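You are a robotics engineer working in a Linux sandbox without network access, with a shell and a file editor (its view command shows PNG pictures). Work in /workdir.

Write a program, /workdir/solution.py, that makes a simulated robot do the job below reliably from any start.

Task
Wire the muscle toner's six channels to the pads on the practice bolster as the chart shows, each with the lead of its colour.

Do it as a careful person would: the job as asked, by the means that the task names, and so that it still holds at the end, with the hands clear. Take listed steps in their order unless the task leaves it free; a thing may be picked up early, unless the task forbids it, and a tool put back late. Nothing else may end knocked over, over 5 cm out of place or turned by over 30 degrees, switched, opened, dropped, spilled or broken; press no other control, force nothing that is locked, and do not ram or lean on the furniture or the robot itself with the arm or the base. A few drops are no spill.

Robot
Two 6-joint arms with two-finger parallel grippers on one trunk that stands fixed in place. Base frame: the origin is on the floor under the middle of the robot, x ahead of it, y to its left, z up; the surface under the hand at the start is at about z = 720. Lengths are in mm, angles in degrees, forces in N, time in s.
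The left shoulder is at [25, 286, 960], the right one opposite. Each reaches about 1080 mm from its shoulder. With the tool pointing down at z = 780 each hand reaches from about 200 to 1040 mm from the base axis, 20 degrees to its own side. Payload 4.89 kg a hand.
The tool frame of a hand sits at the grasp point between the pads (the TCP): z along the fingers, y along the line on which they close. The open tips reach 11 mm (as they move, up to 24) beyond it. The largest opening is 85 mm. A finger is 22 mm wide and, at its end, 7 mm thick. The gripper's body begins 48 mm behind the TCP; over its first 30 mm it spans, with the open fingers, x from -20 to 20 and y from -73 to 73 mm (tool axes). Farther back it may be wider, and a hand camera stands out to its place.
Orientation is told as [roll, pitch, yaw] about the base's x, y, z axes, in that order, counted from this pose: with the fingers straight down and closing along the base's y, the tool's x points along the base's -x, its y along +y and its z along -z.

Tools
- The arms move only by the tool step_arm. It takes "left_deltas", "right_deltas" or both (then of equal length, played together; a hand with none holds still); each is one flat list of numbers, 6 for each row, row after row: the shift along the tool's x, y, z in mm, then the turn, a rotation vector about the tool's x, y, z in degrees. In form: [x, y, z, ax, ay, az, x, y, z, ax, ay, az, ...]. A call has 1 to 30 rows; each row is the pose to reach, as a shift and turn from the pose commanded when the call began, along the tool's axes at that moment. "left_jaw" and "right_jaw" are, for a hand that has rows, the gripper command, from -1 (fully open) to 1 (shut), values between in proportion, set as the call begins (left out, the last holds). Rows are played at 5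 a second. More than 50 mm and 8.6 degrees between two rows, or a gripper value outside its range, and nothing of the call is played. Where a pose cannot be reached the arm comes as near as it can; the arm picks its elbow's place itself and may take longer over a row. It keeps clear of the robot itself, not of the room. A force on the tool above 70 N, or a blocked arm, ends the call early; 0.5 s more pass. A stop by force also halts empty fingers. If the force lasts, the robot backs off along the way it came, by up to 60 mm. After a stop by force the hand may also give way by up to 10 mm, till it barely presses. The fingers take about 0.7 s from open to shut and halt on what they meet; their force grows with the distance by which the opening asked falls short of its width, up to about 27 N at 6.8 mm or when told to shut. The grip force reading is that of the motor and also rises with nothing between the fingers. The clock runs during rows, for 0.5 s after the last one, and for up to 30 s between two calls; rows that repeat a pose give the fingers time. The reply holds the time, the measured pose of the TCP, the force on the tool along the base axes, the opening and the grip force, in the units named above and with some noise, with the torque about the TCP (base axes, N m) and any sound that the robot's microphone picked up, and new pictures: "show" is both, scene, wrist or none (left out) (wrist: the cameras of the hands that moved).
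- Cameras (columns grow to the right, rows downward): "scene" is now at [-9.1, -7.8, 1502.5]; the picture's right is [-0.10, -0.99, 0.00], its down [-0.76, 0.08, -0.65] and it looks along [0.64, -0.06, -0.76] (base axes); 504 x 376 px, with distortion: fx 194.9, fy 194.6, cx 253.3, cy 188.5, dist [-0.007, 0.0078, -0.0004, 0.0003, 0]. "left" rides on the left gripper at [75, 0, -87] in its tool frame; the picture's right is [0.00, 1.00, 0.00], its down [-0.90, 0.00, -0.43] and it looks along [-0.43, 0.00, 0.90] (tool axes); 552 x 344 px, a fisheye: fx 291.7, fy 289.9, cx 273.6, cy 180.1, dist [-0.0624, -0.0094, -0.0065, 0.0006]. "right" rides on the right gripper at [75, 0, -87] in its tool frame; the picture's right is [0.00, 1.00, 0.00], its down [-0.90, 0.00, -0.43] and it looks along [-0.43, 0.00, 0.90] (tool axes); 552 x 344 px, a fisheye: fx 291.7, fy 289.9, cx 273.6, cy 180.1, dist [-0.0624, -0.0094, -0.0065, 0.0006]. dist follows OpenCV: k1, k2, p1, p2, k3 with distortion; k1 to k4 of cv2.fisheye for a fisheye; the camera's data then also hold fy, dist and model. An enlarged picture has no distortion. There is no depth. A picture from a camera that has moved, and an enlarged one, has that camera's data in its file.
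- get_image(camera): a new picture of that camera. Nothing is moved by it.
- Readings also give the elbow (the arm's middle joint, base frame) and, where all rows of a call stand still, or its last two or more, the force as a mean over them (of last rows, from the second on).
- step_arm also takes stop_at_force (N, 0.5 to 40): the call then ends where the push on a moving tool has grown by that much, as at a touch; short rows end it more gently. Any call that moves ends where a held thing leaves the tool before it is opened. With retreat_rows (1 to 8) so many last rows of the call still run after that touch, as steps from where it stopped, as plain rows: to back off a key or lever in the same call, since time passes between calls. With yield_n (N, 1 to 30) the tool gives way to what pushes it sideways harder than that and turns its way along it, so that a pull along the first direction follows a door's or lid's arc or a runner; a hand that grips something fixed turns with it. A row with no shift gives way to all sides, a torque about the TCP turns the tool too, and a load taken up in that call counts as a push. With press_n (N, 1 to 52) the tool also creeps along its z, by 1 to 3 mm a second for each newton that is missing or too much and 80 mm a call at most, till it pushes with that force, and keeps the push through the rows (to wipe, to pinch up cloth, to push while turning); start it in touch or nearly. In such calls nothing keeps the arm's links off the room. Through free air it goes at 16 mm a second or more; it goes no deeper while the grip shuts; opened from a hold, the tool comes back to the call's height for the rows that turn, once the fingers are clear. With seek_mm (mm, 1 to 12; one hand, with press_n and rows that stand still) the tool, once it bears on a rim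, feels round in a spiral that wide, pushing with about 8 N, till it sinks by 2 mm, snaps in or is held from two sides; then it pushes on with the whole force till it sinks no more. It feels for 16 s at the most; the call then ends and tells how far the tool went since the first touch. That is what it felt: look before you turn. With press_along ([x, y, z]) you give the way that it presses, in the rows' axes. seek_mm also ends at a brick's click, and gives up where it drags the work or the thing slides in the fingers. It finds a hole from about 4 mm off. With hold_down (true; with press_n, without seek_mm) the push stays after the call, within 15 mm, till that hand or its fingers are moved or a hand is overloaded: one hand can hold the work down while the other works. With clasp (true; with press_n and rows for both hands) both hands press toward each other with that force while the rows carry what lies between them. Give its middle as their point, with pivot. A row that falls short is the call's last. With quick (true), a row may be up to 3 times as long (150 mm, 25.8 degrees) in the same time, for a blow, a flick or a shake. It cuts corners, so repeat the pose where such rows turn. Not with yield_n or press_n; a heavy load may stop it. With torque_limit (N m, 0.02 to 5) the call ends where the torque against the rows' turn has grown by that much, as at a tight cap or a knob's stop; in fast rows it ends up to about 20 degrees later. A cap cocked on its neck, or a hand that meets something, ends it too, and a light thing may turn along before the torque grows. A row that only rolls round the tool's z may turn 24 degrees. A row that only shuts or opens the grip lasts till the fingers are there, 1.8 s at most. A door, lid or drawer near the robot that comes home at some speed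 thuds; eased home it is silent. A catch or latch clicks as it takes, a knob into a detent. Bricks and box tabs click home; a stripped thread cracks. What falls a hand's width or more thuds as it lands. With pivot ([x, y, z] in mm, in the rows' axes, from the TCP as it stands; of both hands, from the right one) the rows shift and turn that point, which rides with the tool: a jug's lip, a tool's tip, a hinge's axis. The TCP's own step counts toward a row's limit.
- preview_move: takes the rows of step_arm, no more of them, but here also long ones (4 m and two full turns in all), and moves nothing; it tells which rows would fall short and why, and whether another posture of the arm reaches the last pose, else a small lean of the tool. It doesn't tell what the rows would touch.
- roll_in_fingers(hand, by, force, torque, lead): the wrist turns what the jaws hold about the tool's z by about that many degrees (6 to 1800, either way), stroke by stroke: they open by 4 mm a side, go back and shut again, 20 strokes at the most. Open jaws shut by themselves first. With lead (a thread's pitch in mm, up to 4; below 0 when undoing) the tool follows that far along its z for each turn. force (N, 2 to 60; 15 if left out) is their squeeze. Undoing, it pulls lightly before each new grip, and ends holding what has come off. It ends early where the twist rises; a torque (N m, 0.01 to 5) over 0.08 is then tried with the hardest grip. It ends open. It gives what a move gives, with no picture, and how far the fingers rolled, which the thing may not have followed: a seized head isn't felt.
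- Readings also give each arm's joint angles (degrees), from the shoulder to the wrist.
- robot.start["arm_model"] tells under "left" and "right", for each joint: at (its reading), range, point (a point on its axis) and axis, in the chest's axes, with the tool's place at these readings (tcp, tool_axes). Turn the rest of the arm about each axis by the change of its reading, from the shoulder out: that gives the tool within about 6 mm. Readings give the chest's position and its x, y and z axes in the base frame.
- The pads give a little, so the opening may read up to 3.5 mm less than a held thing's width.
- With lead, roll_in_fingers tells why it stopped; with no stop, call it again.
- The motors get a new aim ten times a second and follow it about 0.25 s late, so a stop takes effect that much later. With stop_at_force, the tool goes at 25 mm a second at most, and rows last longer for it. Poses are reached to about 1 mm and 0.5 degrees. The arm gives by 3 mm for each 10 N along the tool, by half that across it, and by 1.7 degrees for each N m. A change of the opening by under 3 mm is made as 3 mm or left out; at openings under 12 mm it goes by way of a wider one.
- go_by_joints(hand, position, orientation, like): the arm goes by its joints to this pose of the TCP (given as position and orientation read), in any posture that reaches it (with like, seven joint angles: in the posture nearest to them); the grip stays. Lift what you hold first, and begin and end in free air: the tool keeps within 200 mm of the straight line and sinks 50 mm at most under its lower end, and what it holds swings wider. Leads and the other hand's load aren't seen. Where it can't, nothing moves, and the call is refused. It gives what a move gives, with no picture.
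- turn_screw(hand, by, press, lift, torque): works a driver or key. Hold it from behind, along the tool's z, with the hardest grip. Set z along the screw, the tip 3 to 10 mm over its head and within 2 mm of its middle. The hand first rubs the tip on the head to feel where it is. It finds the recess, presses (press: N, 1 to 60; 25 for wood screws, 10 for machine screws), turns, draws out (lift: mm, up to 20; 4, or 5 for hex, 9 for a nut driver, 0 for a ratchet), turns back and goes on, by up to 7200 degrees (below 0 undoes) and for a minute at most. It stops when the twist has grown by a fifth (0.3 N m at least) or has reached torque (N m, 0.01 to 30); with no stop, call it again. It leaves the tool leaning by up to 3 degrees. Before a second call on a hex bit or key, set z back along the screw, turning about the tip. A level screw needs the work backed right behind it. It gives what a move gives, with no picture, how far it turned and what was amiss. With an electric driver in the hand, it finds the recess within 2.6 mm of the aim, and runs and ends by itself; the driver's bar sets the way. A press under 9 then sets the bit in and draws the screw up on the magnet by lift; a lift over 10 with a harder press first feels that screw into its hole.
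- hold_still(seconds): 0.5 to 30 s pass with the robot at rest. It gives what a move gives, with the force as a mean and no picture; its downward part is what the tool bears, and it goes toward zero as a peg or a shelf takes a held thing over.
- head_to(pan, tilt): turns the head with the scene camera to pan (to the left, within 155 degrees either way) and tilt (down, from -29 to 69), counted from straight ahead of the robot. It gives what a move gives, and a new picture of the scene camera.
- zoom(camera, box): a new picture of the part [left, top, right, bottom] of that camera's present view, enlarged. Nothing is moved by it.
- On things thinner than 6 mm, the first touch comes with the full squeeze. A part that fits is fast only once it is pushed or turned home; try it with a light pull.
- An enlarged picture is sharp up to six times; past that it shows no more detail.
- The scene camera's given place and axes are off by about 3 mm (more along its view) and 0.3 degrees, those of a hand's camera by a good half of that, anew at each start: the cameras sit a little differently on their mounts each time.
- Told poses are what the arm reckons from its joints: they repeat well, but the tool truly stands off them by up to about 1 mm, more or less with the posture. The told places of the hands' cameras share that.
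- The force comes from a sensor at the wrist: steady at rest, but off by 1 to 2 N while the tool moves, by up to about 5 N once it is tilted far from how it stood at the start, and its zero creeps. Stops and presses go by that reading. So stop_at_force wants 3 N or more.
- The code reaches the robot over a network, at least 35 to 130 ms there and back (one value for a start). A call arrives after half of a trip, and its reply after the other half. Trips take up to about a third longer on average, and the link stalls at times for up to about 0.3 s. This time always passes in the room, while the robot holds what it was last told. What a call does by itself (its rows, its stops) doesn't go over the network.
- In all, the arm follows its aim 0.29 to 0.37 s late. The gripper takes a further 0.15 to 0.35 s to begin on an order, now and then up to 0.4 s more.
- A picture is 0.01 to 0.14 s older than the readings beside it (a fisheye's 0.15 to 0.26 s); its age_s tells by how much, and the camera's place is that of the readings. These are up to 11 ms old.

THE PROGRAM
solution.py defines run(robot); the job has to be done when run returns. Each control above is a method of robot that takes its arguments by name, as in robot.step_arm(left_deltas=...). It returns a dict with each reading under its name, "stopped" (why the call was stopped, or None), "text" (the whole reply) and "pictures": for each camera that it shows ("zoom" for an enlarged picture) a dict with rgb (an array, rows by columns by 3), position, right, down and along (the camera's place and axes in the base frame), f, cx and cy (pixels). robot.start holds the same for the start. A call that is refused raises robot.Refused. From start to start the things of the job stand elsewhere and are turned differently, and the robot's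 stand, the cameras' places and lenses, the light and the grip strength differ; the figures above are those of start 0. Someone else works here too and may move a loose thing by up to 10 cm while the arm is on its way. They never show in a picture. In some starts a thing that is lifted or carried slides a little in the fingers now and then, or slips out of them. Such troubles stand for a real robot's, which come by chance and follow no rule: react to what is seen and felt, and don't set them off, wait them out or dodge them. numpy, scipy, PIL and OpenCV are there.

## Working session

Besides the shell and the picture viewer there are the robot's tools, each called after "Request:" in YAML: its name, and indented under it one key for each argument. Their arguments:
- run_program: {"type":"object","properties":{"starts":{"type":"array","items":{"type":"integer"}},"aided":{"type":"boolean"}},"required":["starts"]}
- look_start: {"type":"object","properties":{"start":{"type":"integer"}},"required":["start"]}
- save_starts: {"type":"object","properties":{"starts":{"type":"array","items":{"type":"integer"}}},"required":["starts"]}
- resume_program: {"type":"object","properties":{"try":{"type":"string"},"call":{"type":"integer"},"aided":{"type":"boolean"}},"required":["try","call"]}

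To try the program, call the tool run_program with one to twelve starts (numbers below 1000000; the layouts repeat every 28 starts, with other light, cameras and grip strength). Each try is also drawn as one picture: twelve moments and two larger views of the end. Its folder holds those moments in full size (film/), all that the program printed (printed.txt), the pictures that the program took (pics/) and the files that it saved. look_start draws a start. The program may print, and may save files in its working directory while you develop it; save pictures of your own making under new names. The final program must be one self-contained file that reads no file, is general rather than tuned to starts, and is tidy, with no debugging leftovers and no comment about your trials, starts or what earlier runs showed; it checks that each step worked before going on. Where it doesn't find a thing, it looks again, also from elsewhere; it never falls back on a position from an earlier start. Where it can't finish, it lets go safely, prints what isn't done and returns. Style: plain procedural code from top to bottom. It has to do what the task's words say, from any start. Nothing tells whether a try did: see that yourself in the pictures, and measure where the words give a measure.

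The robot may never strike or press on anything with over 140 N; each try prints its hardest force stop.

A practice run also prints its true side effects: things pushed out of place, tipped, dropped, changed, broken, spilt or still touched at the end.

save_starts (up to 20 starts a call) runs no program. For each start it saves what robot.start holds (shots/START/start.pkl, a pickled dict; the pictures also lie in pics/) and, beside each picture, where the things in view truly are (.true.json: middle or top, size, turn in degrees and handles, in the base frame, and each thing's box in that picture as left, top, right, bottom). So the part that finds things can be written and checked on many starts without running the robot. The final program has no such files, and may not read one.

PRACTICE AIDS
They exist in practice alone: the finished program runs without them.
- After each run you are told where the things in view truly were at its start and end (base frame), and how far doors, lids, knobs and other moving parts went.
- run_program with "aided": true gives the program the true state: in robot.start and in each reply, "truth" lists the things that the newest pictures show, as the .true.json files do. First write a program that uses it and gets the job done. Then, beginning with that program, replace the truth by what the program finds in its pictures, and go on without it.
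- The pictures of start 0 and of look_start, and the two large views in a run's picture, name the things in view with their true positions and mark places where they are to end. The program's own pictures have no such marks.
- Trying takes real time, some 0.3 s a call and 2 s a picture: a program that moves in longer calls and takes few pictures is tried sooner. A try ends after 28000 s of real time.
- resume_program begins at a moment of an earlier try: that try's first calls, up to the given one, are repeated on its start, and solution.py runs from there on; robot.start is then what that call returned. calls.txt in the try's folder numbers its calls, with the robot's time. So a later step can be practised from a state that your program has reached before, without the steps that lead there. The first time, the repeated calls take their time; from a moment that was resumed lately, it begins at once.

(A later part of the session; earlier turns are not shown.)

```bash
cd /workdir; ls; ls dev dev/src; wc -l dev/src/*; cat dev/build.sh
```

```text
dev
pics
runs
shots
solution.py
start0
v
dev:
build.sh
col.py
devs.pkl
e1.py
e10.py
e2.py
e3.py
e4.py
e5.py
e6.py
e7.py
e8.py
e9.py
e_task_v1b.py
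exp.sh
exp_base.py
geo.py
kin.py
lg.sh
lib.py
lib0.py
mont.py
pushes.py
src
src_v1
src_v2
sub.py
t_cal.py
t_chart.py
t_chart2.py
t_col.py
t_dev.py
t_fit.py
t_fit2.py
t_front.py
t_hold.py
t_hold2.py
t_mat.py
t_n.py
t_or.py
t_plug.py
t_push.py
t_reach.py
t_sw.py
t_tilt.py
t_top.py
t_v.py
tilt_rows.pkl
tv.py
x.py
x1.py
z.py

dev/src:
a_head.py
b_pic.py
c_find.py
d_arm.py
e_look.py
f_pick.py
g_plug.py
h_run.py
   82 dev/src/a_head.py
   95 dev/src/b_pic.py
  209 dev/src/c_find.py
  161 dev/src/d_arm.py
  180 dev/src/e_look.py
  188 dev/src/f_pick.py
  250 dev/src/g_plug.py
  155 dev/src/h_run.py
 1320 total
#!/bin/bash
cd /workdir
if [ "$1" = final ]; then cat dev/src/[a-z]_*.py | grep -v '  #D$' > solution.py; else cat dev/src/[a-z]_*.py > solution.py; fi
python -c "import ast;ast.parse(open('solution.py').read())"; wc -l solution.py
```

```bash
cd /workdir; cat dev/src/a_head* dev/src/b_pic* dev/src/c_find*
```

```text
"""Wire the muscle toner's six channels to the bolster's pads as the chart shows.

Lengths are in mm, angles in degrees, forces in N. A heading is an angle about the vertical from the base's x.
"""
from types import SimpleNamespace

import cv2
import numpy as np
from scipy.optimize import linear_sum_assignment
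from scipy.spatial.transform import Rotation

TABLE = 720.0
UP = np.array([0.0, 0.0, 1.0])
DOWN = np.diag([-1.0, 1.0, -1.0])
HANDS = ("left", "right")
JOINTS = [0, 1, 3, 4, 5, 6]

# A plug lies along its heading: cone, barrel, pin. Its place is the middle of the barrel.
RADIUS, BARREL, TIP = 6.0, 14.0, 26.0
LEAD_LENGTH = 660.0

LEADS = {"red": (185, 61, 47), "blue": (68, 108, 170), "yellow": (215, 177, 52),
         "green": (88, 155, 84), "purple": (140, 94, 162), "orange": (215, 120, 45)}
WOOD = (195, 152, 110)
# What else is seen: wood, grey and skin tones anywhere, the mat away from bare wood, the panel on the toner.
BACKGROUNDS = [WOOD, (115, 82, 50), (200, 198, 192), (205, 150, 115)]
MAT_TONES = [(175, 200, 165), (95, 112, 80)]
PANEL = (50, 72, 85)

WORK_MIDDLE = np.array([780.0, 50.0, TABLE])
PARKING = {"left": ([430.0, 440.0, 980.0], -45), "right": ([400.0, -560.0, 980.0], -160)}
# The table's front and right edges in the mat's frame.
TABLE_FRONT, TABLE_RIGHT = -25.0, 595.0

HOLDING_FORCE, PUSHING_FORCE = 50.0, 45.0
# A pull that tells of a caught cord.
SNAG = 6.0
ATTEMPTS = 9

# The nearly shut fingers end this far beyond the TCP.
FINGERTIP = 24.0
FINGERS_IN_VIEW = np.array([(222, 200), (328, 200), (338, 258), (390, 264), (525, 344), (25, 344), (160, 264), (212, 258)])
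# Balls (x, y, z, radius in the tool's frame) that wrap a hand.
HAND_SHAPE = np.array([(0, side * y, z, r) for side in (-1, 1) for y, z, r in ((10, 12, 11), (18, -15, 16), (42, -55, 22))]
                      + [(0, 0, -90, 45), (0, 0, -150, 45), (0, 0, -230, 60), (75, 0, -95, 32)], float)
NLEADS = 6  #D
LOG = open("log.txt", "w")  #D
CALLS = [0]  #D

job = SimpleNamespace()


class Trouble(Exception):
    """A step has not worked."""


def note(*parts):  #D
    print("%.0f#%d" % (job.now.get("time", 0), CALLS[0]), *[np.round(np.asarray(p, float), 2 if np.ndim(p) == 0 else 1).tolist() if not isinstance(p, (str, dict, type(None))) else p for p in parts], file=LOG, flush=True)  #D
def extra():  #D
    return " | ".join(l[:110] for l in job.now["text"].split("\n") if l and not l.startswith(("left_", "right_", "chest", "head", "time", "left joints", "right joints", "stops so far")))  #D
def snapshot():  #D
    import pickle  #D
    CALLS[0] += 1  #D
    with open("state.pkl", "ab") as f:  #D
        pickle.dump((CALLS[0], {k: (v.pose if hasattr(v, "edges") else v) for k, v in vars(job).items() if k in ("toner", "bolster", "chart", "mat", "wiring", "held", "seated", "started", "snapped")}), f)  #D
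def unit(heading):
    angle = np.radians(heading)
    return np.stack([np.cos(angle), np.sin(angle), np.zeros_like(angle)], -1)


def heading_of(vector):
    return np.degrees(np.arctan2(vector[1], vector[0]))


def wrap(angle):
    return (angle + 180.0) % 360.0 - 180.0


def length(vector):
    return np.linalg.norm(vector, axis=-1)


# ---------------------------------------------------------------- pictures

def camera_axes(pic):
    return np.array([pic["right"], pic["down"], pic["along"]], float)


def project(pic, points):
    """Pixels at which points of the base frame appear."""
    seen = ((points - np.asarray(pic["position"])) @ camera_axes(pic).T).astype(np.float32)
    if pic.get("model") == "fisheye":
        k = np.float32(pic["dist"])
        off = np.maximum(np.hypot(seen[..., 0], seen[..., 1]), 1e-6)
        t = np.arctan2(off, seen[..., 2])
        q = t * t
        flat = seen[..., :2] * (t * (1 + q * (k[0] + q * (k[1] + q * (k[2] + q * k[3])))) / off)[..., None]
    else:
        flat = seen[..., :2] / np.maximum(seen[..., 2:], 1.0)
    return flat * np.float32([pic["f"], pic.get("fy", pic["f"])]) + np.float32([pic["cx"], pic["cy"]])


def on_plane(pic, pixels, point, normal):
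    """Where the rays through pixels of an enlarged picture meet a plane."""
    flat = (np.asarray(pixels, float) - [pic["cx"], pic["cy"]]) / pic["f"]
    rays = flat @ camera_axes(pic)[:2] + pic["along"]
    return pic["position"] + rays * ((point - np.asarray(pic["position"])) @ normal / (rays @ normal))[..., None]


def sample(pic, image, points, outside=0.0):
    """Values of an image of the picture's size at a table (rows by columns) of points."""
    return cv2.remap(image, project(pic, points), None, cv2.INTER_LINEAR, borderValue=outside)


def grid(middle, across, down, width, height, step):
    """A table of points on a plane, to be sampled as an undistorted view of it."""
    a = np.arange(-width / 2, width / 2 + step / 2, step)
    b = np.arange(-height / 2, height / 2 + step / 2, step)
    return middle + a[None, :, None] * np.asarray(across) + b[:, None, None] * np.asarray(down)


def pixels_per_mm(pic):
    """The picture's scale where its middle shows the table."""
    return pic["f"] * -pic["along"][2] / (pic["position"][2] - TABLE)


def brightness(pic):
    return np.log(pic["rgb"].astype(np.float32).mean(2) + 10)


def chroma(rgb):
    logs = np.log(np.asarray(rgb, np.float32) + 8)
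    return logs - logs.mean(-1, keepdims=True)


def paleness(pic):
    return -1.5 * length(chroma(cv2.GaussianBlur(pic["rgb"], (0, 0), 0.7)))


def greenness(pic):
    tint = chroma(cv2.GaussianBlur(pic["rgb"], (0, 0), 0.7))
    return 2 * (tint[..., 1] - tint[..., 0])


def outline(pic, points):
    """The pixels within the outline of some points."""
    inside = np.zeros(pic["rgb"].shape[:2], np.uint8)
    points = points[(points - pic["position"]) @ pic["along"] > 20]
    if len(points):
        cv2.fillConvexPoly(inside, cv2.convexHull(project(pic, points).astype(np.int32)), 1)
    return inside > 0


def colour_masks(pic):
    """For each lead's colour, the pixels that have it; the table's wood gives the white balance."""
    rgb = cv2.GaussianBlur(pic["rgb"], (0, 0), 0.7)
    tint, light = chroma(rgb), rgb.max(2)
    wood = (length(tint - chroma(WOOD)) < 0.14) & (light > 130)
    glare = light > 220
    if wood.mean() > 0.05:
        tint -= np.median(tint[wood], 0) - chroma(WOOD)
        glare = light > min(1.08 * np.median(light[wood]), 245)
    bare = cv2.blur(wood.astype(np.float32), (int(30 * pixels_per_mm(pic)) + 1,) * 2) > 0.45
    panel = outline(pic, to_base(job.toner.pose, grid(np.array([0, 0, 36]), (0, 1, 0), UP, 300, 90, 15)))
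    nearest = np.argmin([length(tint - chroma(colour)) * 0.7 for colour in LEADS.values()]
                        + [length(tint - chroma(colour)) for colour in BACKGROUNDS]
                        + [length(tint - chroma(colour)) + bare for colour in MAT_TONES]
                        + [length(tint - chroma(PANEL)) + ~panel], 0)
    span = 2 * int(3.5 * pixels_per_mm(pic)) + 3
    masks = {}
    for i, (name, colour) in enumerate(LEADS.items()):
        own = (nearest == i) & (light > 0.3 * max(colour))
        between = cv2.morphologyEx(own.astype(np.uint8), cv2.MORPH_CLOSE, np.ones((span, span))) > 0
        masks[name] = (own | (between & glare)).astype(np.float32)
    return masks


# ---------------------------------------------------------------- finding the toner and the bolster
# A device's frame has its origin on the table under the middle of its row of holes. Its coordinates are
# (inward, along the row from the first hole to the last, up); a pose is (x, y, heading of inward).

def edge(start, end, dark_side, count):
    """Points on a straight edge of a device, each with the direction toward its darker side."""
    return [np.r_[point, dark_side] for point in np.linspace(start, end, count)]


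def ring(middle, radius, outward):
    """Points on a circle of a device's front; outward is 1 where the outside is darker, else -1."""
    spokes = [np.array([0, np.cos(t), np.sin(t)]) for t in np.radians(np.arange(0, 360, 45))]
    return [np.r_[middle + radius * spoke, outward * spoke] for spoke in spokes]


def toner_model():
    holes = np.array([[0, 43 * (i - 2.5), 36] for i in range(6)])
    edges = [e for hole in holes for e in ring(hole, 12, 1)]
    edges += edge((0, -125, 68), (0, 125, 68), (0, 0, -1), 12)
    edges += edge((82, -52, 92), (82, 52, 92), (1, 0, 0), 6) + edge((132, -52, 92), (132, 52, 92), (-1, 0, 0), 6)
    edges += edge((148, -125, 92), (148, 125, 92), (1, 0, 0), 6)
    for side in (-1, 1):
        edges += edge((0, 135 * side, 24), (0, 135 * side, 60), (0, -side, 0), 4)
        edges += edge((90, 61.5 * side, 92), (124, 61.5 * side, 92), (0, -side, 0), 4)
        edges += edge((15, 138 * side, 92), (130, 138 * side, 92), (0, side, 0), 4)
    return SimpleNamespace(name="toner", holes=holes, edges=np.array(edges), look=brightness, pose=None)


def bolster_model():
    holes = np.array([[0, 46 * (i - 2.5), 55.5] for i in range(6)])
    edges = edge((-20, -130, 0), (-20, 130, 0), (0.5, 0, 0.9), 12)
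    for _, u, _ in holes:
        edges += edge((0, u - 11, 41), (0, u + 11, 41), (-0.5, 0, -0.9), 3)
        edges += edge((56, u - 10, 68), (56, u + 10, 68), (1, 0, 0), 2)
        for side in (-1, 1):
            edges += edge((0, u + 18 * side, 46), (0, u + 18 * side, 62), (0, side, 0), 2)
            edges += edge((12, u + 18 * side, 68), (42, u + 18 * side, 68), (0, side, 0), 2)
    for side in (-1, 1):
        edges += edge((-18, 143 * side, 12), (-6, 143 * side, 36), (0, -side, 0), 4)
    return SimpleNamespace(name="bolster", holes=holes, edges=np.array(edges), look=brightness, pose=None)


def on_chart(across, height):
    """A point of the chart's board, which leans back by 30 degrees."""
    return np.array([0.5 * height, across, 0.866 * height])


def chart_model():
    rows = 215.0 - 36 * np.arange(6)
    edges = edge(on_chart(-190, 0), on_chart(190, 0), on_chart(0, -1), 10)
    for row in rows:
        for side in (-1, 1):
            edges += edge(on_chart(-70, row + 3.5 * side), on_chart(70, row + 3.5 * side), on_chart(0, -side), 3)
            edges += edge(on_chart(-112, row + 8 * side), on_chart(112, row + 8 * side), on_chart(0, -side), 2)
            edges += edge(on_chart(127 * side, row - 3), on_chart(127 * side, row + 3), on_chart(-side, 0), 2)
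    return SimpleNamespace(name="chart", rows=rows, edges=np.array(edges), look=paleness, pose=None)


def mat_model():
    """The mat marks the table: the origin is the middle of its front edge."""
    edges = edge((0, -300, 0), (0, 300, 0), (-1, 0, 0), 16) + edge((390, 200, 0), (390, 300, 0), (1, 0, 0), 3)
    edges += edge((10, 310, 0), (380, 310, 0), (0, 1, 0), 12) + edge((10, -310, 0), (120, -310, 0), (0, -1, 0), 5)
    return SimpleNamespace(name="mat", edges=np.array(edges), pose=None)


def to_base(pose, points):
    """Base coordinates of a device's points, for one pose or a column of them."""
    pose, points = np.asarray(pose, float), np.asarray(points, float)
    origin = pose * [1, 1, 0] + TABLE * UP
    return (origin + points[..., :1] * unit(pose[..., 2]) + points[..., 1:2] * unit(pose[..., 2] - 90)
            + points[..., 2:] * UP)


def edge_scores(pic, image, device, poses, gap):
    """How much of the device's light and dark edges the picture shows, for each of the poses."""
    pixel = length(to_base(poses.mean(0), np.zeros(3)) - pic["position"]) / pic["f"]
    known = np.isfinite(image).astype(np.float32)
    blur = max(0.6, 0.6 * gap / pixel)
    smooth = cv2.GaussianBlur(np.nan_to_num(image), (0, 0), blur) / (cv2.GaussianBlur(known, (0, 0), blur) + 1e-6)
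    smooth[known == 0] = np.nan
    points, shift = device.edges[:, :3], device.edges[:, 3:] * gap
    scores = []
    for some in np.array_split(poses[:, None], len(poses) // 2000 + 1):
        light, dark = (sample(pic, smooth, to_base(some, points + s * shift), np.nan) for s in (-1, 1))
        contrast = np.tanh(2 * (light - dark))
        scores.append(np.nansum(contrast, 1) / (np.isfinite(contrast).sum(1) + 0.2 * len(points)))
    return np.concatenate(scores)


def poses_around(pose, spans, steps):
    ticks = [np.arange(-(span // step), span // step + 1) * step for span, step in zip(spans, steps)]
    return np.stack(np.meshgrid(*ticks), -1).reshape(-1, 3) + pose


def fit_device(pic, image, device, guess, spans, step):
    """The best pose of a device within spans (x, y, heading) of a guess, and its score."""
    poses = poses_around(guess, spans, (step, step, 0.6 * step))
    order = np.argsort(-edge_scores(pic, image, device, poses, 0.8 * step))
    seeds = []
    for pose in poses[order[:300]]:
        if len(seeds) < 6 and all(length(pose - seed) > 3 * step for seed in seeds):
            seeds.append(pose)
    fits = []
    for pose in seeds:
        for fine in (step / 2, step / 4, step / 8, step / 16):
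            poses = poses_around(pose, (3 * fine, 3 * fine, 1.5 * fine), (fine, fine, fine / 2))
            poses = np.clip(poses, np.subtract(guess, spans), np.add(guess, spans))
            scores = edge_scores(pic, image, device, poses, max(1.5, 1.2 * fine))
            pose = poses[scores.argmax()]
        fits.append((scores.max(), pose))
    score, pose = max(fits, key=lambda fit: fit[0])
    return pose, score


# ---------------------------------------------------------------- finding plugs

def plug_pattern(heading, view, step):
    """A plug's outline as seen along view, drawn on the level plane of its axis: + inside, - round it."""
    half = int(40 / step)
    around = np.radians(np.arange(0, 360, 20))[:, None]
    circle = np.cos(around) * unit(heading + 90) + np.sin(around) * UP

    def draw(*parts):
        mask = np.zeros((2 * half + 1, 2 * half + 1), np.uint8)
        for part in parts:
            points = np.vstack([at * unit(heading) + radius * circle for at, radius in part])
            flat = (points[:, :2] - points[:, 2:] * view[:2] / view[2]) / step + half
            cv2.fillConvexPoly(mask, cv2.convexHull(np.round(flat * 16).astype(np.int32)), 1, shift=4)
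        return mask.astype(np.float32)

    r = RADIUS - step / 2
    body = draw([(BARREL - step / 2, r), (-BARREL, r)], [(-BARREL, r - 1.5), (-TIP, r - 3.3)])
    rim = draw([(BARREL + 4, r + 3), (-TIP, r + 3)]) * (1 - np.maximum(body, draw([(0, 3), (-TIP - 6, 3)])))
    ahead = draw([(BARREL + 2, r), (TIP, r)]) * (1 - draw([(0, r), (BARREL + 2, r)]))
    return body / body.sum() - rim / rim.sum() - 0.4 * ahead / ahead.sum()


def find_plugs(pic, mask, middle, size, step, height=TABLE + RADIUS):
    """Plugs of the mask's colour that lie within a square of the table, best first."""
    points = grid(np.r_[middle[:2], height], (1, 0, 0), (0, 1, 0), size + 80, size + 80, step)
    top = sample(pic, mask, points)
    half = int(40 / step)
    thick = cv2.blur(top, (int(9 / step), int(9 / step)))[half:-half, half:-half] > 0.55
    found = []
    for x, y, w, h, _ in cv2.connectedComponentsWithStats(cv2.dilate(thick.astype(np.uint8), None, iterations=2))[2][1:]:
        crop = top[y:y + h + 2 * half, x:x + w + 2 * half]
        view = points[y + half + h // 2, x + half + w // 2] - pic["position"]
        headings = np.arange(-180.0, 180.0, 4.0)
        scores = np.array([cv2.matchTemplate(crop, plug_pattern(a, view, step), cv2.TM_CCORR) for a in headings])
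        best = scores.max(0)
        for row, column in np.argwhere((best == cv2.dilate(best, np.ones((7, 7)))) & (best > 0.4)):
            found.append(SimpleNamespace(place=points[y + half + row, x + half + column], score=best[row, column],
                                         heading=headings[scores[:, row, column].argmax()]))
    plugs = []
    for plug in sorted(found, key=lambda plug: -plug.score):
        if all(abs((plug.place - other.place) @ unit(other.heading)) > 30
               or abs((plug.place - other.place) @ unit(other.heading + 90)) > 9 for other in plugs):
            plugs.append(plug)
    return plugs


def find_cord(pic, masks, colour, middle, size):
    """Straight stretches of a lead's cord within a square of the table that have room for a finger on either side."""
    points = grid(np.r_[middle[:2], TABLE + RADIUS], (1, 0, 0), (0, 1, 0), size, size, 1.5)
    own, every = (sample(pic, mask, points) for mask in (masks[colour], sum(masks.values())))
    window, headings, scores = grid(np.zeros(3), (1, 0, 0), (0, 1, 0), 48, 48, 1.5), np.arange(0.0, 180.0, 10.0), []
    for heading in headings:
        near, aside = abs(window @ unit(heading)) < 16, abs(window @ unit(heading + 90))
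        line, prints = np.float32(near & (aside < 1.6)), np.float32(near & (aside > 6) & (aside < 14))
        scores.append(cv2.filter2D(own, -1, line / line.sum()) - 4 * cv2.filter2D(every, -1, prints / prints.sum()))
    best, fitting = np.max(scores, 0), headings[np.argmax(scores, 0)]
    return [SimpleNamespace(colour=colour, place=points[row, column], heading=fitting[row, column])
            for row, column in np.argwhere((best == cv2.dilate(best, np.ones((15, 15)))) & (best > 0.5))]


# ---------------------------------------------------------------- reading the chart

def letter_shape(pic, pose, middle, down):
    """The dark letter round a point of a device, cut out and scaled to a square; None if there is none."""
    patch = sample(pic, brightness(pic), to_base(pose, grid(middle, (0, 1, 0), down, 42, 46, 0.5)))
    low, high = np.percentile(patch, [5, 75])
    ink = np.clip((high - patch) / max(high - low, 0.1), 0, 1)
    _, labels, stats, centres = cv2.connectedComponentsWithStats((ink > 0.45).astype(np.uint8))
    near = [i for i in range(1, len(stats)) if stats[i, 4] > 150 and length(centres[i] - (42, 46)) < 20]
    if not near:
        return None
    x, y, w, h, _ = stats[max(near, key=lambda i: stats[i, 4])]
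    shape = cv2.GaussianBlur(cv2.resize(ink[y:y + h, x:x + w], (24, 24)), (0, 0), 1.2).ravel()
    return (shape - shape.mean()) / length(shape - shape.mean())


def read_chart(chart_pic, chart, pad_pic, bolster):
    """For each colour the number of its socket and of its pad (from 0), or None if the reading is unsure."""
    masks = colour_masks(chart_pic)
    bars = to_base(chart.pose, np.array([np.linspace(on_chart(-120, row), on_chart(120, row), 40) for row in chart.rows]))
    tints = np.array([sample(chart_pic, masks[colour], bars).mean(1) for colour in LEADS])
    wanted = [letter_shape(chart_pic, chart.pose, on_chart(152, row + 3.5), on_chart(0, -1)) for row in chart.rows]
    printed = [letter_shape(pad_pic, bolster.pose, hole + (27, 0, 13), (-1, 0, 0)) for hole in bolster.holes]
    if any(shape is None for shape in wanted + printed):
        return None
    likeness = np.array(wanted) @ np.array(printed).T
    sockets = linear_sum_assignment(-tints)[1]
    pads = linear_sum_assignment(-likeness)[1]
    note('likeness', 10 * likeness[range(6), pads], 10 * tints[range(6), sockets])  #D
    if tints[range(6), sockets].min() < 0.3 or likeness[range(6), pads].min() < 0.6:
        return None
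    return {colour: (socket, pads[socket]) for colour, socket in zip(LEADS, sockets)}
```

```bash
cd /workdir; cat dev/src/d_arm.py dev/src/e_look.py
```

```text
# ---------------------------------------------------------------- moving the arms
# A stance is a position of the TCP with the tool's axes (the columns of a matrix), both in the base frame.

def call(tool, **arguments):
    reply = getattr(job.robot, tool)(**arguments)
    if "left_position" in reply:
        job.now = reply
    job.snapped = job.snapped or "snap" in "".join(line for line in reply["text"].splitlines() if line.startswith("heard"))
    snapshot()  #D
    return reply


def stance_of(hand):
    turn = Rotation.from_euler("xyz", job.now[hand + "_orientation"], degrees=True)
    return np.array(job.now[hand + "_position"], float), turn.as_matrix() @ DOWN


def force_on(hand):
    return np.array(job.now[hand + "_wrist_force"], float)


def opening(hand):
    return job.now[hand + "_gripper_width"]


def tool_axes(heading, lean=(0, 0, 0)):
    """Axes of a hand that stands upright across a plug of this heading and is then leant by a rotation vector."""
    turn = Rotation.from_rotvec(lean, degrees=True) * Rotation.from_euler("z", heading, degrees=True)
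    return turn.as_matrix() @ DOWN


def lean_and_heading(axes):
    side = np.cross(-UP, axes[:, 2])
    lean = side / max(length(side), 1e-9) * np.degrees(np.arctan2(length(side), -axes[2, 2]))
    upright = Rotation.from_rotvec(-lean, degrees=True).as_matrix() @ axes
    return np.r_[lean, heading_of(-upright[:, 0])]


def arm_model(hand):
    start = job.robot.start
    model, chest, turn = start["arm_model"][hand], np.array(start["chest position"]), np.array(start["chest axes"])
    at, limits, point, axis = (np.array(model[key], float)[JOINTS] for key in ("at", "range", "point", "axis"))
    return SimpleNamespace(at=at, limits=limits, point=point @ turn + chest, axis=axis @ turn / length(axis)[:, None],
                           tcp=np.array(model["tcp"]) @ turn + chest, axes=(np.array(model["tool_axes"]) @ turn).T)


def solve_arm(hand, position, axes):
    """Joint angles for a stance, or None where it is out of reach."""
    arm = job.arms[hand]
    angles = arm.at.copy()
    for _ in range(40):
        turns = Rotation.from_rotvec(arm.axis * (angles - arm.at)[:, None], degrees=True).as_matrix()
        turn, shift, points, hinges = np.eye(3), np.zeros(3), [], []
        for point, axis, own in zip(arm.point, arm.axis, turns):
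            points.append(turn @ point + shift)
            hinges.append(turn @ axis)
            shift, turn = shift + turn @ (point - own @ point), turn @ own
        tcp, tool = turn @ arm.tcp + shift, turn @ arm.axes
        error = np.r_[position - tcp, 200 * np.cross(tool[:, 2], axes[:, 2])]
        if length(error) < 0.5:
            angles[5] = wrap(angles[5] + Rotation.from_matrix(axes @ tool.T).as_rotvec(degrees=True) @ hinges[5])
            return angles
        slope = np.hstack([np.cross(hinges, tcp - np.array(points)), 200 * np.array(hinges)])[:5]
        change = np.degrees(np.linalg.solve(slope @ slope.T + 100 * np.eye(5), slope @ error))
        angles[:5] = np.clip(angles[:5] + change * min(1, 20 / abs(change).max()), *arm.limits[:5].T)
    return None


def reaches(hand, position, axes, bend=22):
    """Whether the arm gets to a stance with its elbow still bent."""
    angles = solve_arm(hand, position, axes)
    return angles is not None and angles[2] > bend


def wrist_turn(hand, position, axes):
    """The axes nearest to these that the last joint's stops allow, and the turn of the hand's heading to them."""
    angles = solve_arm(hand, position, axes)
    if angles is None:
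        raise Trouble(f"the {hand} hand cannot reach a place")
    arm, now = job.arms[hand], job.now[hand + "_joint angles"][6]
    wanted = angles[5] + np.array([-360, 0, 360])
    allowed = np.clip(wanted, *(arm.limits[5] + [3, -3]))
    best = np.argmin(abs(allowed - now) + abs(allowed - wanted) * (6 if job.held[hand] else 20))
    sense = np.sign(arm.axis[5, 2])
    roll = Rotation.from_euler("z", sense * (wanted - allowed)[best], degrees=True).as_matrix()
    return axes @ roll, sense * (allowed[best] - now)


def course(hand, position, axes):
    """Start and end (position, lean, heading) of a straight move, turning the way that the last joint allows."""
    here, now = stance_of(hand)
    axes, turn = wrist_turn(hand, position, axes)
    start, end = np.r_[here, lean_and_heading(now)], np.r_[position, lean_and_heading(axes)]
    end[6] = start[6] + turn + wrap(end[6] - start[6] - turn)
    return start, end


def jaw_order(width):
    return 1 - 2 * width / 85


def move(goals, step=45.0, rest=1, jaws=None, gently=False, **options):
    """Take hands (a dict of stances) straight to their goals together; False if something stopped them."""
    courses = {hand: course(hand, *goal) for hand, goal in goals.items()}
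    count = max(max(length((b - a)[:3]) / step, length((b - a)[3:]) / 8, 1) for a, b in courses.values())
    shares = np.linspace(0, 1, int(np.ceil(count * (1.6 if gently else 1))) + 1)[1:]
    if gently:
        shares = (1 - np.cos(np.pi * shares)) / 2
    orders = {hand + "_jaw": jaw_order(width) for hand, width in (jaws or {}).items()}
    for part in np.array_split(shares, (len(shares) - 1) // 27 + 1):
        for hand, (start, end) in courses.items():
            here, now = stance_of(hand)
            ways = start + (end - start) * np.r_[part, [1.0] * rest * int(part[-1] == 1)][:, None]
            turns = Rotation.from_matrix([now.T @ tool_axes(way[6], way[3:6]) for way in ways]).as_rotvec(degrees=True)
            orders[hand + "_deltas"] = np.hstack([(ways[:, :3] - here) @ now, turns]).ravel().tolist()
        call("step_arm", **orders, **options)
        if job.now["stopped"]:
            break
    for hand, goal in goals.items():  #D
        note("  move", hand, goal[0].round(), "off", stance_of(hand)[0] - goal[0], np.round(job.now[hand + "_orientation"]), "F", force_on(hand), "w", opening(hand), "j7", job.now[hand + "_joint angles"][6], extra())  #D
    return not job.now["stopped"]


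def travel(goals, **options):
    """Move through free air, and make sure that the hands got there."""
    free = move(goals, **options)
    if not free or any(length(stance_of(hand)[0] - goal[0]) > 15 for hand, goal in goals.items()):
        raise Trouble("a hand was held up on its way")


def shift(hand, by, rows=1, rest=1, **options):
    """Shift the pose that a hand was last told, and with it any push that it exerts; False if a force stopped it."""
    row = np.r_[np.asarray(by, float) @ stance_of(hand)[1], 0, 0, 0]
    shares = np.r_[np.arange(1, rows + 1) / rows, [1.0] * rest]
    call("step_arm", **{hand + "_deltas": (shares[:, None] * row).ravel().tolist()}, **options)
    note("  shift", hand, by, "at", stance_of(hand)[0], "F", force_on(hand), "w", opening(hand), extra())  #D
    return not job.now["stopped"]


def set_jaws(hand, width):
    shift(hand, np.zeros(3), rest=3, **{hand + "_jaw": jaw_order(width)})


def picture(camera):
    return call("get_image", camera=camera)["pictures"][camera]


def enlarged(camera, view, points):
    """An enlarged picture of the part of a camera's present view that holds these points."""
    pixels = project(view, np.asarray(points, float))
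    size = np.array(view["rgb"].shape[1::-1], float)
    shape = size / size[0] if camera == "scene" else np.ones(2)
    half = np.minimum((np.ptp(pixels, axis=0) / shape).max() * shape, size) / 2
    middle = np.clip((pixels.min(0) + pixels.max(0)) / 2, half, size - half)
    return call("zoom", camera=camera, box=np.r_[middle - half, middle + half].tolist())["pictures"]["zoom"]


def box_round(middle, half):
    return middle + half * np.array([[1, 0, 0], [-1, 0, 0], [0, 1, 0], [0, -1, 0]])


# ---------------------------------------------------------------- looking round

def park(*hands):
    """Take empty hands up and out of the head camera's view of the table."""
    for hand in hands:
        position, axes = stance_of(hand)
        if position[2] < TABLE + 130:
            shift(hand, -100 * axes[:, 2], rows=3, rest=0)
    goals = {hand: (np.array(PARKING[hand][0]), tool_axes(PARKING[hand][1])) for hand in hands}
    goals = {hand: goal for hand, goal in goals.items() if length(goal[0] - stance_of(hand)[0]) > 10}
    if goals:
        travel(goals, rest=0)


def locate(device, view, whole):
    """Find a device anywhere in the picture of the whole table, then closely; returns the close picture."""
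    rough, _ = fit_device(whole, device.look(whole), device, np.r_[WORK_MIDDLE[:2], 0], (420, 550, 90), 11)
    middle = to_base(rough, device.edges[:, :3].mean(0))
    close = enlarged("scene", view, box_round(middle, 230 if device is job.chart else 190))
    device.pose, score = fit_device(close, device.look(close), device, rough, (70, 70, 12), 5)
    note("locate", device.name, rough, device.pose, score)  #D
    if score < 0.25:
        raise Trouble(f"the {device.name} is not in sight")
    return close


def survey():
    """Find the toner, the bolster, the chart and the mat, and read which lead goes where."""
    for pan, tilt in ((0, 50), (15, 42), (-15, 42)):
        view = call("head_to", pan=pan, tilt=tilt)["pictures"]["scene"]
        whole = enlarged("scene", view, np.vstack([box_round(WORK_MIDDLE + z * UP, 520) for z in (0, 100)]))
        try:
            locate(job.toner, view, whole)
            pads = locate(job.bolster, view, whole)
            job.wiring = job.wiring or read_chart(locate(job.chart, view, whole), job.chart, pads, job.bolster)
        except Trouble:
            continue
        guess = np.r_[to_base(job.bolster.pose, (-160, -135, 0))[:2], job.bolster.pose[2]]
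        job.mat.pose, score = fit_device(whole, greenness(whole), job.mat, guess, (150, 150, 20), 8)
        note("mat", job.mat.pose, score, job.wiring)  #D
        if job.wiring and score > 0.12:
            return
    raise Trouble("the toner, the bolster, the chart and the mat could not all be made out")


def to_device(device, points):
    away = points - to_base(device.pose, np.zeros(3))
    return np.stack([away @ unit(device.pose[2]), away @ unit(device.pose[2] - 90), away[..., 2]], -1)


def room_round(points):
    """Distance from each point to the nearest of the toner, the bolster and the chart's board."""
    def from_box(local, low, high):
        return length(np.maximum(np.maximum(low - local, local - high), 0))

    board = to_device(job.chart, points) @ np.array([[0.866, 0, -0.5], on_chart(1, 0), on_chart(0, 1)]).T
    bolster = to_device(job.bolster, points)
    return np.min([from_box(to_device(job.toner, points), (0, -139, 0), (149, 139, 92)),
                   from_box(bolster, (-16, -157, 0), (72, 157, 42)), from_box(bolster, (0, -133, 0), (56, 133, 69)),
                   from_box(board, (-3, -210, 0), (3, 210, 300))], 0)


def room_to_edge(points):
    """How far each point lies inside the table's front and right edges."""
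    local = to_device(job.mat, points)
    return np.minimum(local[..., 0] - TABLE_FRONT, TABLE_RIGHT - local[..., 1])


def hole_of(device, colour):
    return device.holes[job.wiring[colour][device is job.bolster]]


def seat(device, colour, back=0.0, up=0.0):
    """The place of a lead's plug when it is home in a device, or that far before and above it."""
    return to_base(device.pose, hole_of(device, colour) + (-BARREL - back, 0, up))


def seated_in(colour):
    return [device for device in (job.toner, job.bolster) if (colour, device.name) in job.seated]


def lead_masks(pic):
    """The colour masks without what is no lead: the room, the chart's print, things behind the toner, broad patches."""
    def patch(device, middle, down, width, height):
        return outline(pic, to_base(device.pose, grid(np.asarray(middle), (0, 1, 0), down, width, height, 20)))

    masks = colour_masks(pic)
    other = (~patch(job.mat, (400, -20, 0), (1, 0, 0), 1400, 1000) | patch(job.toner, (300, -265, 50), (1, 0, 0), 800, 600)
             | patch(job.chart, on_chart(0, 125), on_chart(0, 1), 360, 220))
    broad = np.ones((int(22 * pixels_per_mm(pic)),) * 2)
    for mask in masks.values():
        mask[other | (cv2.dilate(cv2.morphologyEx(mask, cv2.MORPH_OPEN, broad), broad) > 0)] = 0
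    return masks


def loose_plugs(pic, masks, colour, middle, size, step):
    """A lead's plugs that lie on the table, best first."""
    plugs = []
    for plug in find_plugs(pic, masks[colour], middle, size, step):
        sight = np.asarray(pic["position"]) - plug.place
        line = plug.place + np.arange(0, 300, 4)[:, None] * sight / sight[2]
        seated = any(length(line - seat(device, colour)).min() < 22 for device in seated_in(colour))
        if plug.score > 0.5 and not seated and room_round(line).min() > 0 and room_to_edge(plug.place) > -10:
            plug.colour = colour
            plugs.append(plug)
    return plugs


def table_picture():
    """One large picture of the work, put together from enlarged parts of the head camera's view."""
    view = picture("scene")
    parts = [((300, 60, 0), 700), ((110, -260, 0), 250), ((110, 90, 0), 250), ((120, 440, 0), 240), ((480, 450, 0), 290)]
    tiles = [enlarged("scene", view, box_round(to_base(job.mat.pose, middle), half)) for middle, half in parts]
    pic = {key: tiles[0][key] for key in ("position", "right", "down", "along")}
    scale = 1100 / tiles[0]["f"]
    height, width = (scale * np.array(tiles[0]["rgb"].shape[:2])).astype(int)
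    pic.update(f=1100.0, cx=scale * tiles[0]["cx"], cy=scale * tiles[0]["cy"], rgb=np.zeros((height, width, 3), np.uint8))
    for tile in tiles:
        ratio = pic["f"] / tile["f"]
        warp = np.array([[ratio, 0, pic["cx"] - ratio * tile["cx"]], [0, ratio, pic["cy"] - ratio * tile["cy"]]])
        part = cv2.warpAffine(tile["rgb"], warp, (width, height), borderMode=cv2.BORDER_REPLICATE)
        inside = cv2.warpAffine(np.ones(tile["rgb"].shape[:2], np.uint8), warp, (width, height), flags=cv2.INTER_NEAREST) > 0
        gain = 1.0 if tile is tiles[0] else np.median(pic["rgb"][inside][::9] / (part[inside][::9] + 0.01), 0)
        pic["rgb"][inside] = np.clip(part[inside] * gain, 0, 255)
    return pic


def fit_again(pic, device, hidden, reach=110):
    """Find a device near its last place in a picture, of which some pixels are hidden; False if it is not there."""
    image = device.look(pic)
    image[hidden > 0] = np.nan
    pose, score = fit_device(pic, image, device, device.pose, (reach, reach, 12), 5)
    note("fit", device.name, pose, "by", pose - device.pose, "score", score)  #D
    if score > 0.15:
        device.pose = pose
    return score > 0.15


def seat_shows(device, colour):
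    """How much of a plug's barrel is seen at its seat."""
    barrel = grid(seat(device, colour, 2), unit(device.pose[2]), unit(device.pose[2] + 90), 20, 8, 1.0)
    return sample(job.view, job.masks[colour], barrel).mean()


def look_over_table():
    """Bring the places of the devices, the leads and the loose plugs up to date."""
    job.view = pic = table_picture()
    leads = cv2.dilate(sum(lead_masks(pic).values()), None)
    if not all([fit_again(pic, device, leads) for device in (job.toner, job.bolster, job.chart)]):
        survey()
        job.view = pic = table_picture()
    job.masks = lead_masks(pic)
    note("seats", [10 * seat_shows(getattr(job, name), colour) for colour, name in job.seated])  #D
    job.seated = {(colour, name) for colour, name in job.seated if seat_shows(getattr(job, name), colour) > 0.1}
    middle = to_base(job.mat.pose, (300, 60, 0))
    job.plugs = [plug for colour in LEADS
                 for plug in loose_plugs(pic, job.masks, colour, middle, 1300, 1.2)[:2 - len(seated_in(colour))]]
    keep_view()  #D


def keep_view():  #D
    import pickle  #D
    im = job.view["rgb"][:, :, ::-1]  #D
    with open("view_%03d.pkl" % CALLS[0], "wb") as f:  #D
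        pickle.dump((dict(job.view, rgb=cv2.imencode(".png", im)[1]), [d.pose for d in (job.toner, job.bolster, job.chart, job.mat)], job.wiring, job.seated, [vars(p) for p in job.plugs]), f)  #D
def clear_spot(near, colour, tether=LEAD_LENGTH - 130):
    """A spot near a point where the left hand can take a plug that lies clear of other leads, devices and edges."""
    heading = job.mat.pose[2]
    points = grid(to_base(job.mat.pose, (130, 100, 0)), unit(heading - 90), unit(heading), 1000, 300, 2.0)
    others = sample(job.view, sum(mask for name, mask in job.masks.items() if name != colour), points)
    room = 2.0 * cv2.distanceTransform((cv2.blur(others, (3, 3)) < 0.3).astype(np.uint8), cv2.DIST_L2, 5)
    worth = (np.minimum(room, 55) + 2 * np.minimum(room_round(points), 100) + 2 * np.minimum(room_to_edge(points), 90)
             - length((points - near)[..., :2]) / 4
             - 2 * np.maximum(length((points - job.arms["left"].point[0])[..., :2]) - 840, 0))
    worth -= 300 * (to_device(job.bolster, points)[..., :2] * (1, -1) > (-30, -220)).all(-1)
    for device in seated_in(colour):
        worth -= 3 * np.maximum(length(points - seat(device, colour)) - tether, 0)
    return points.reshape(-1, 3)[worth.argmax()]
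```

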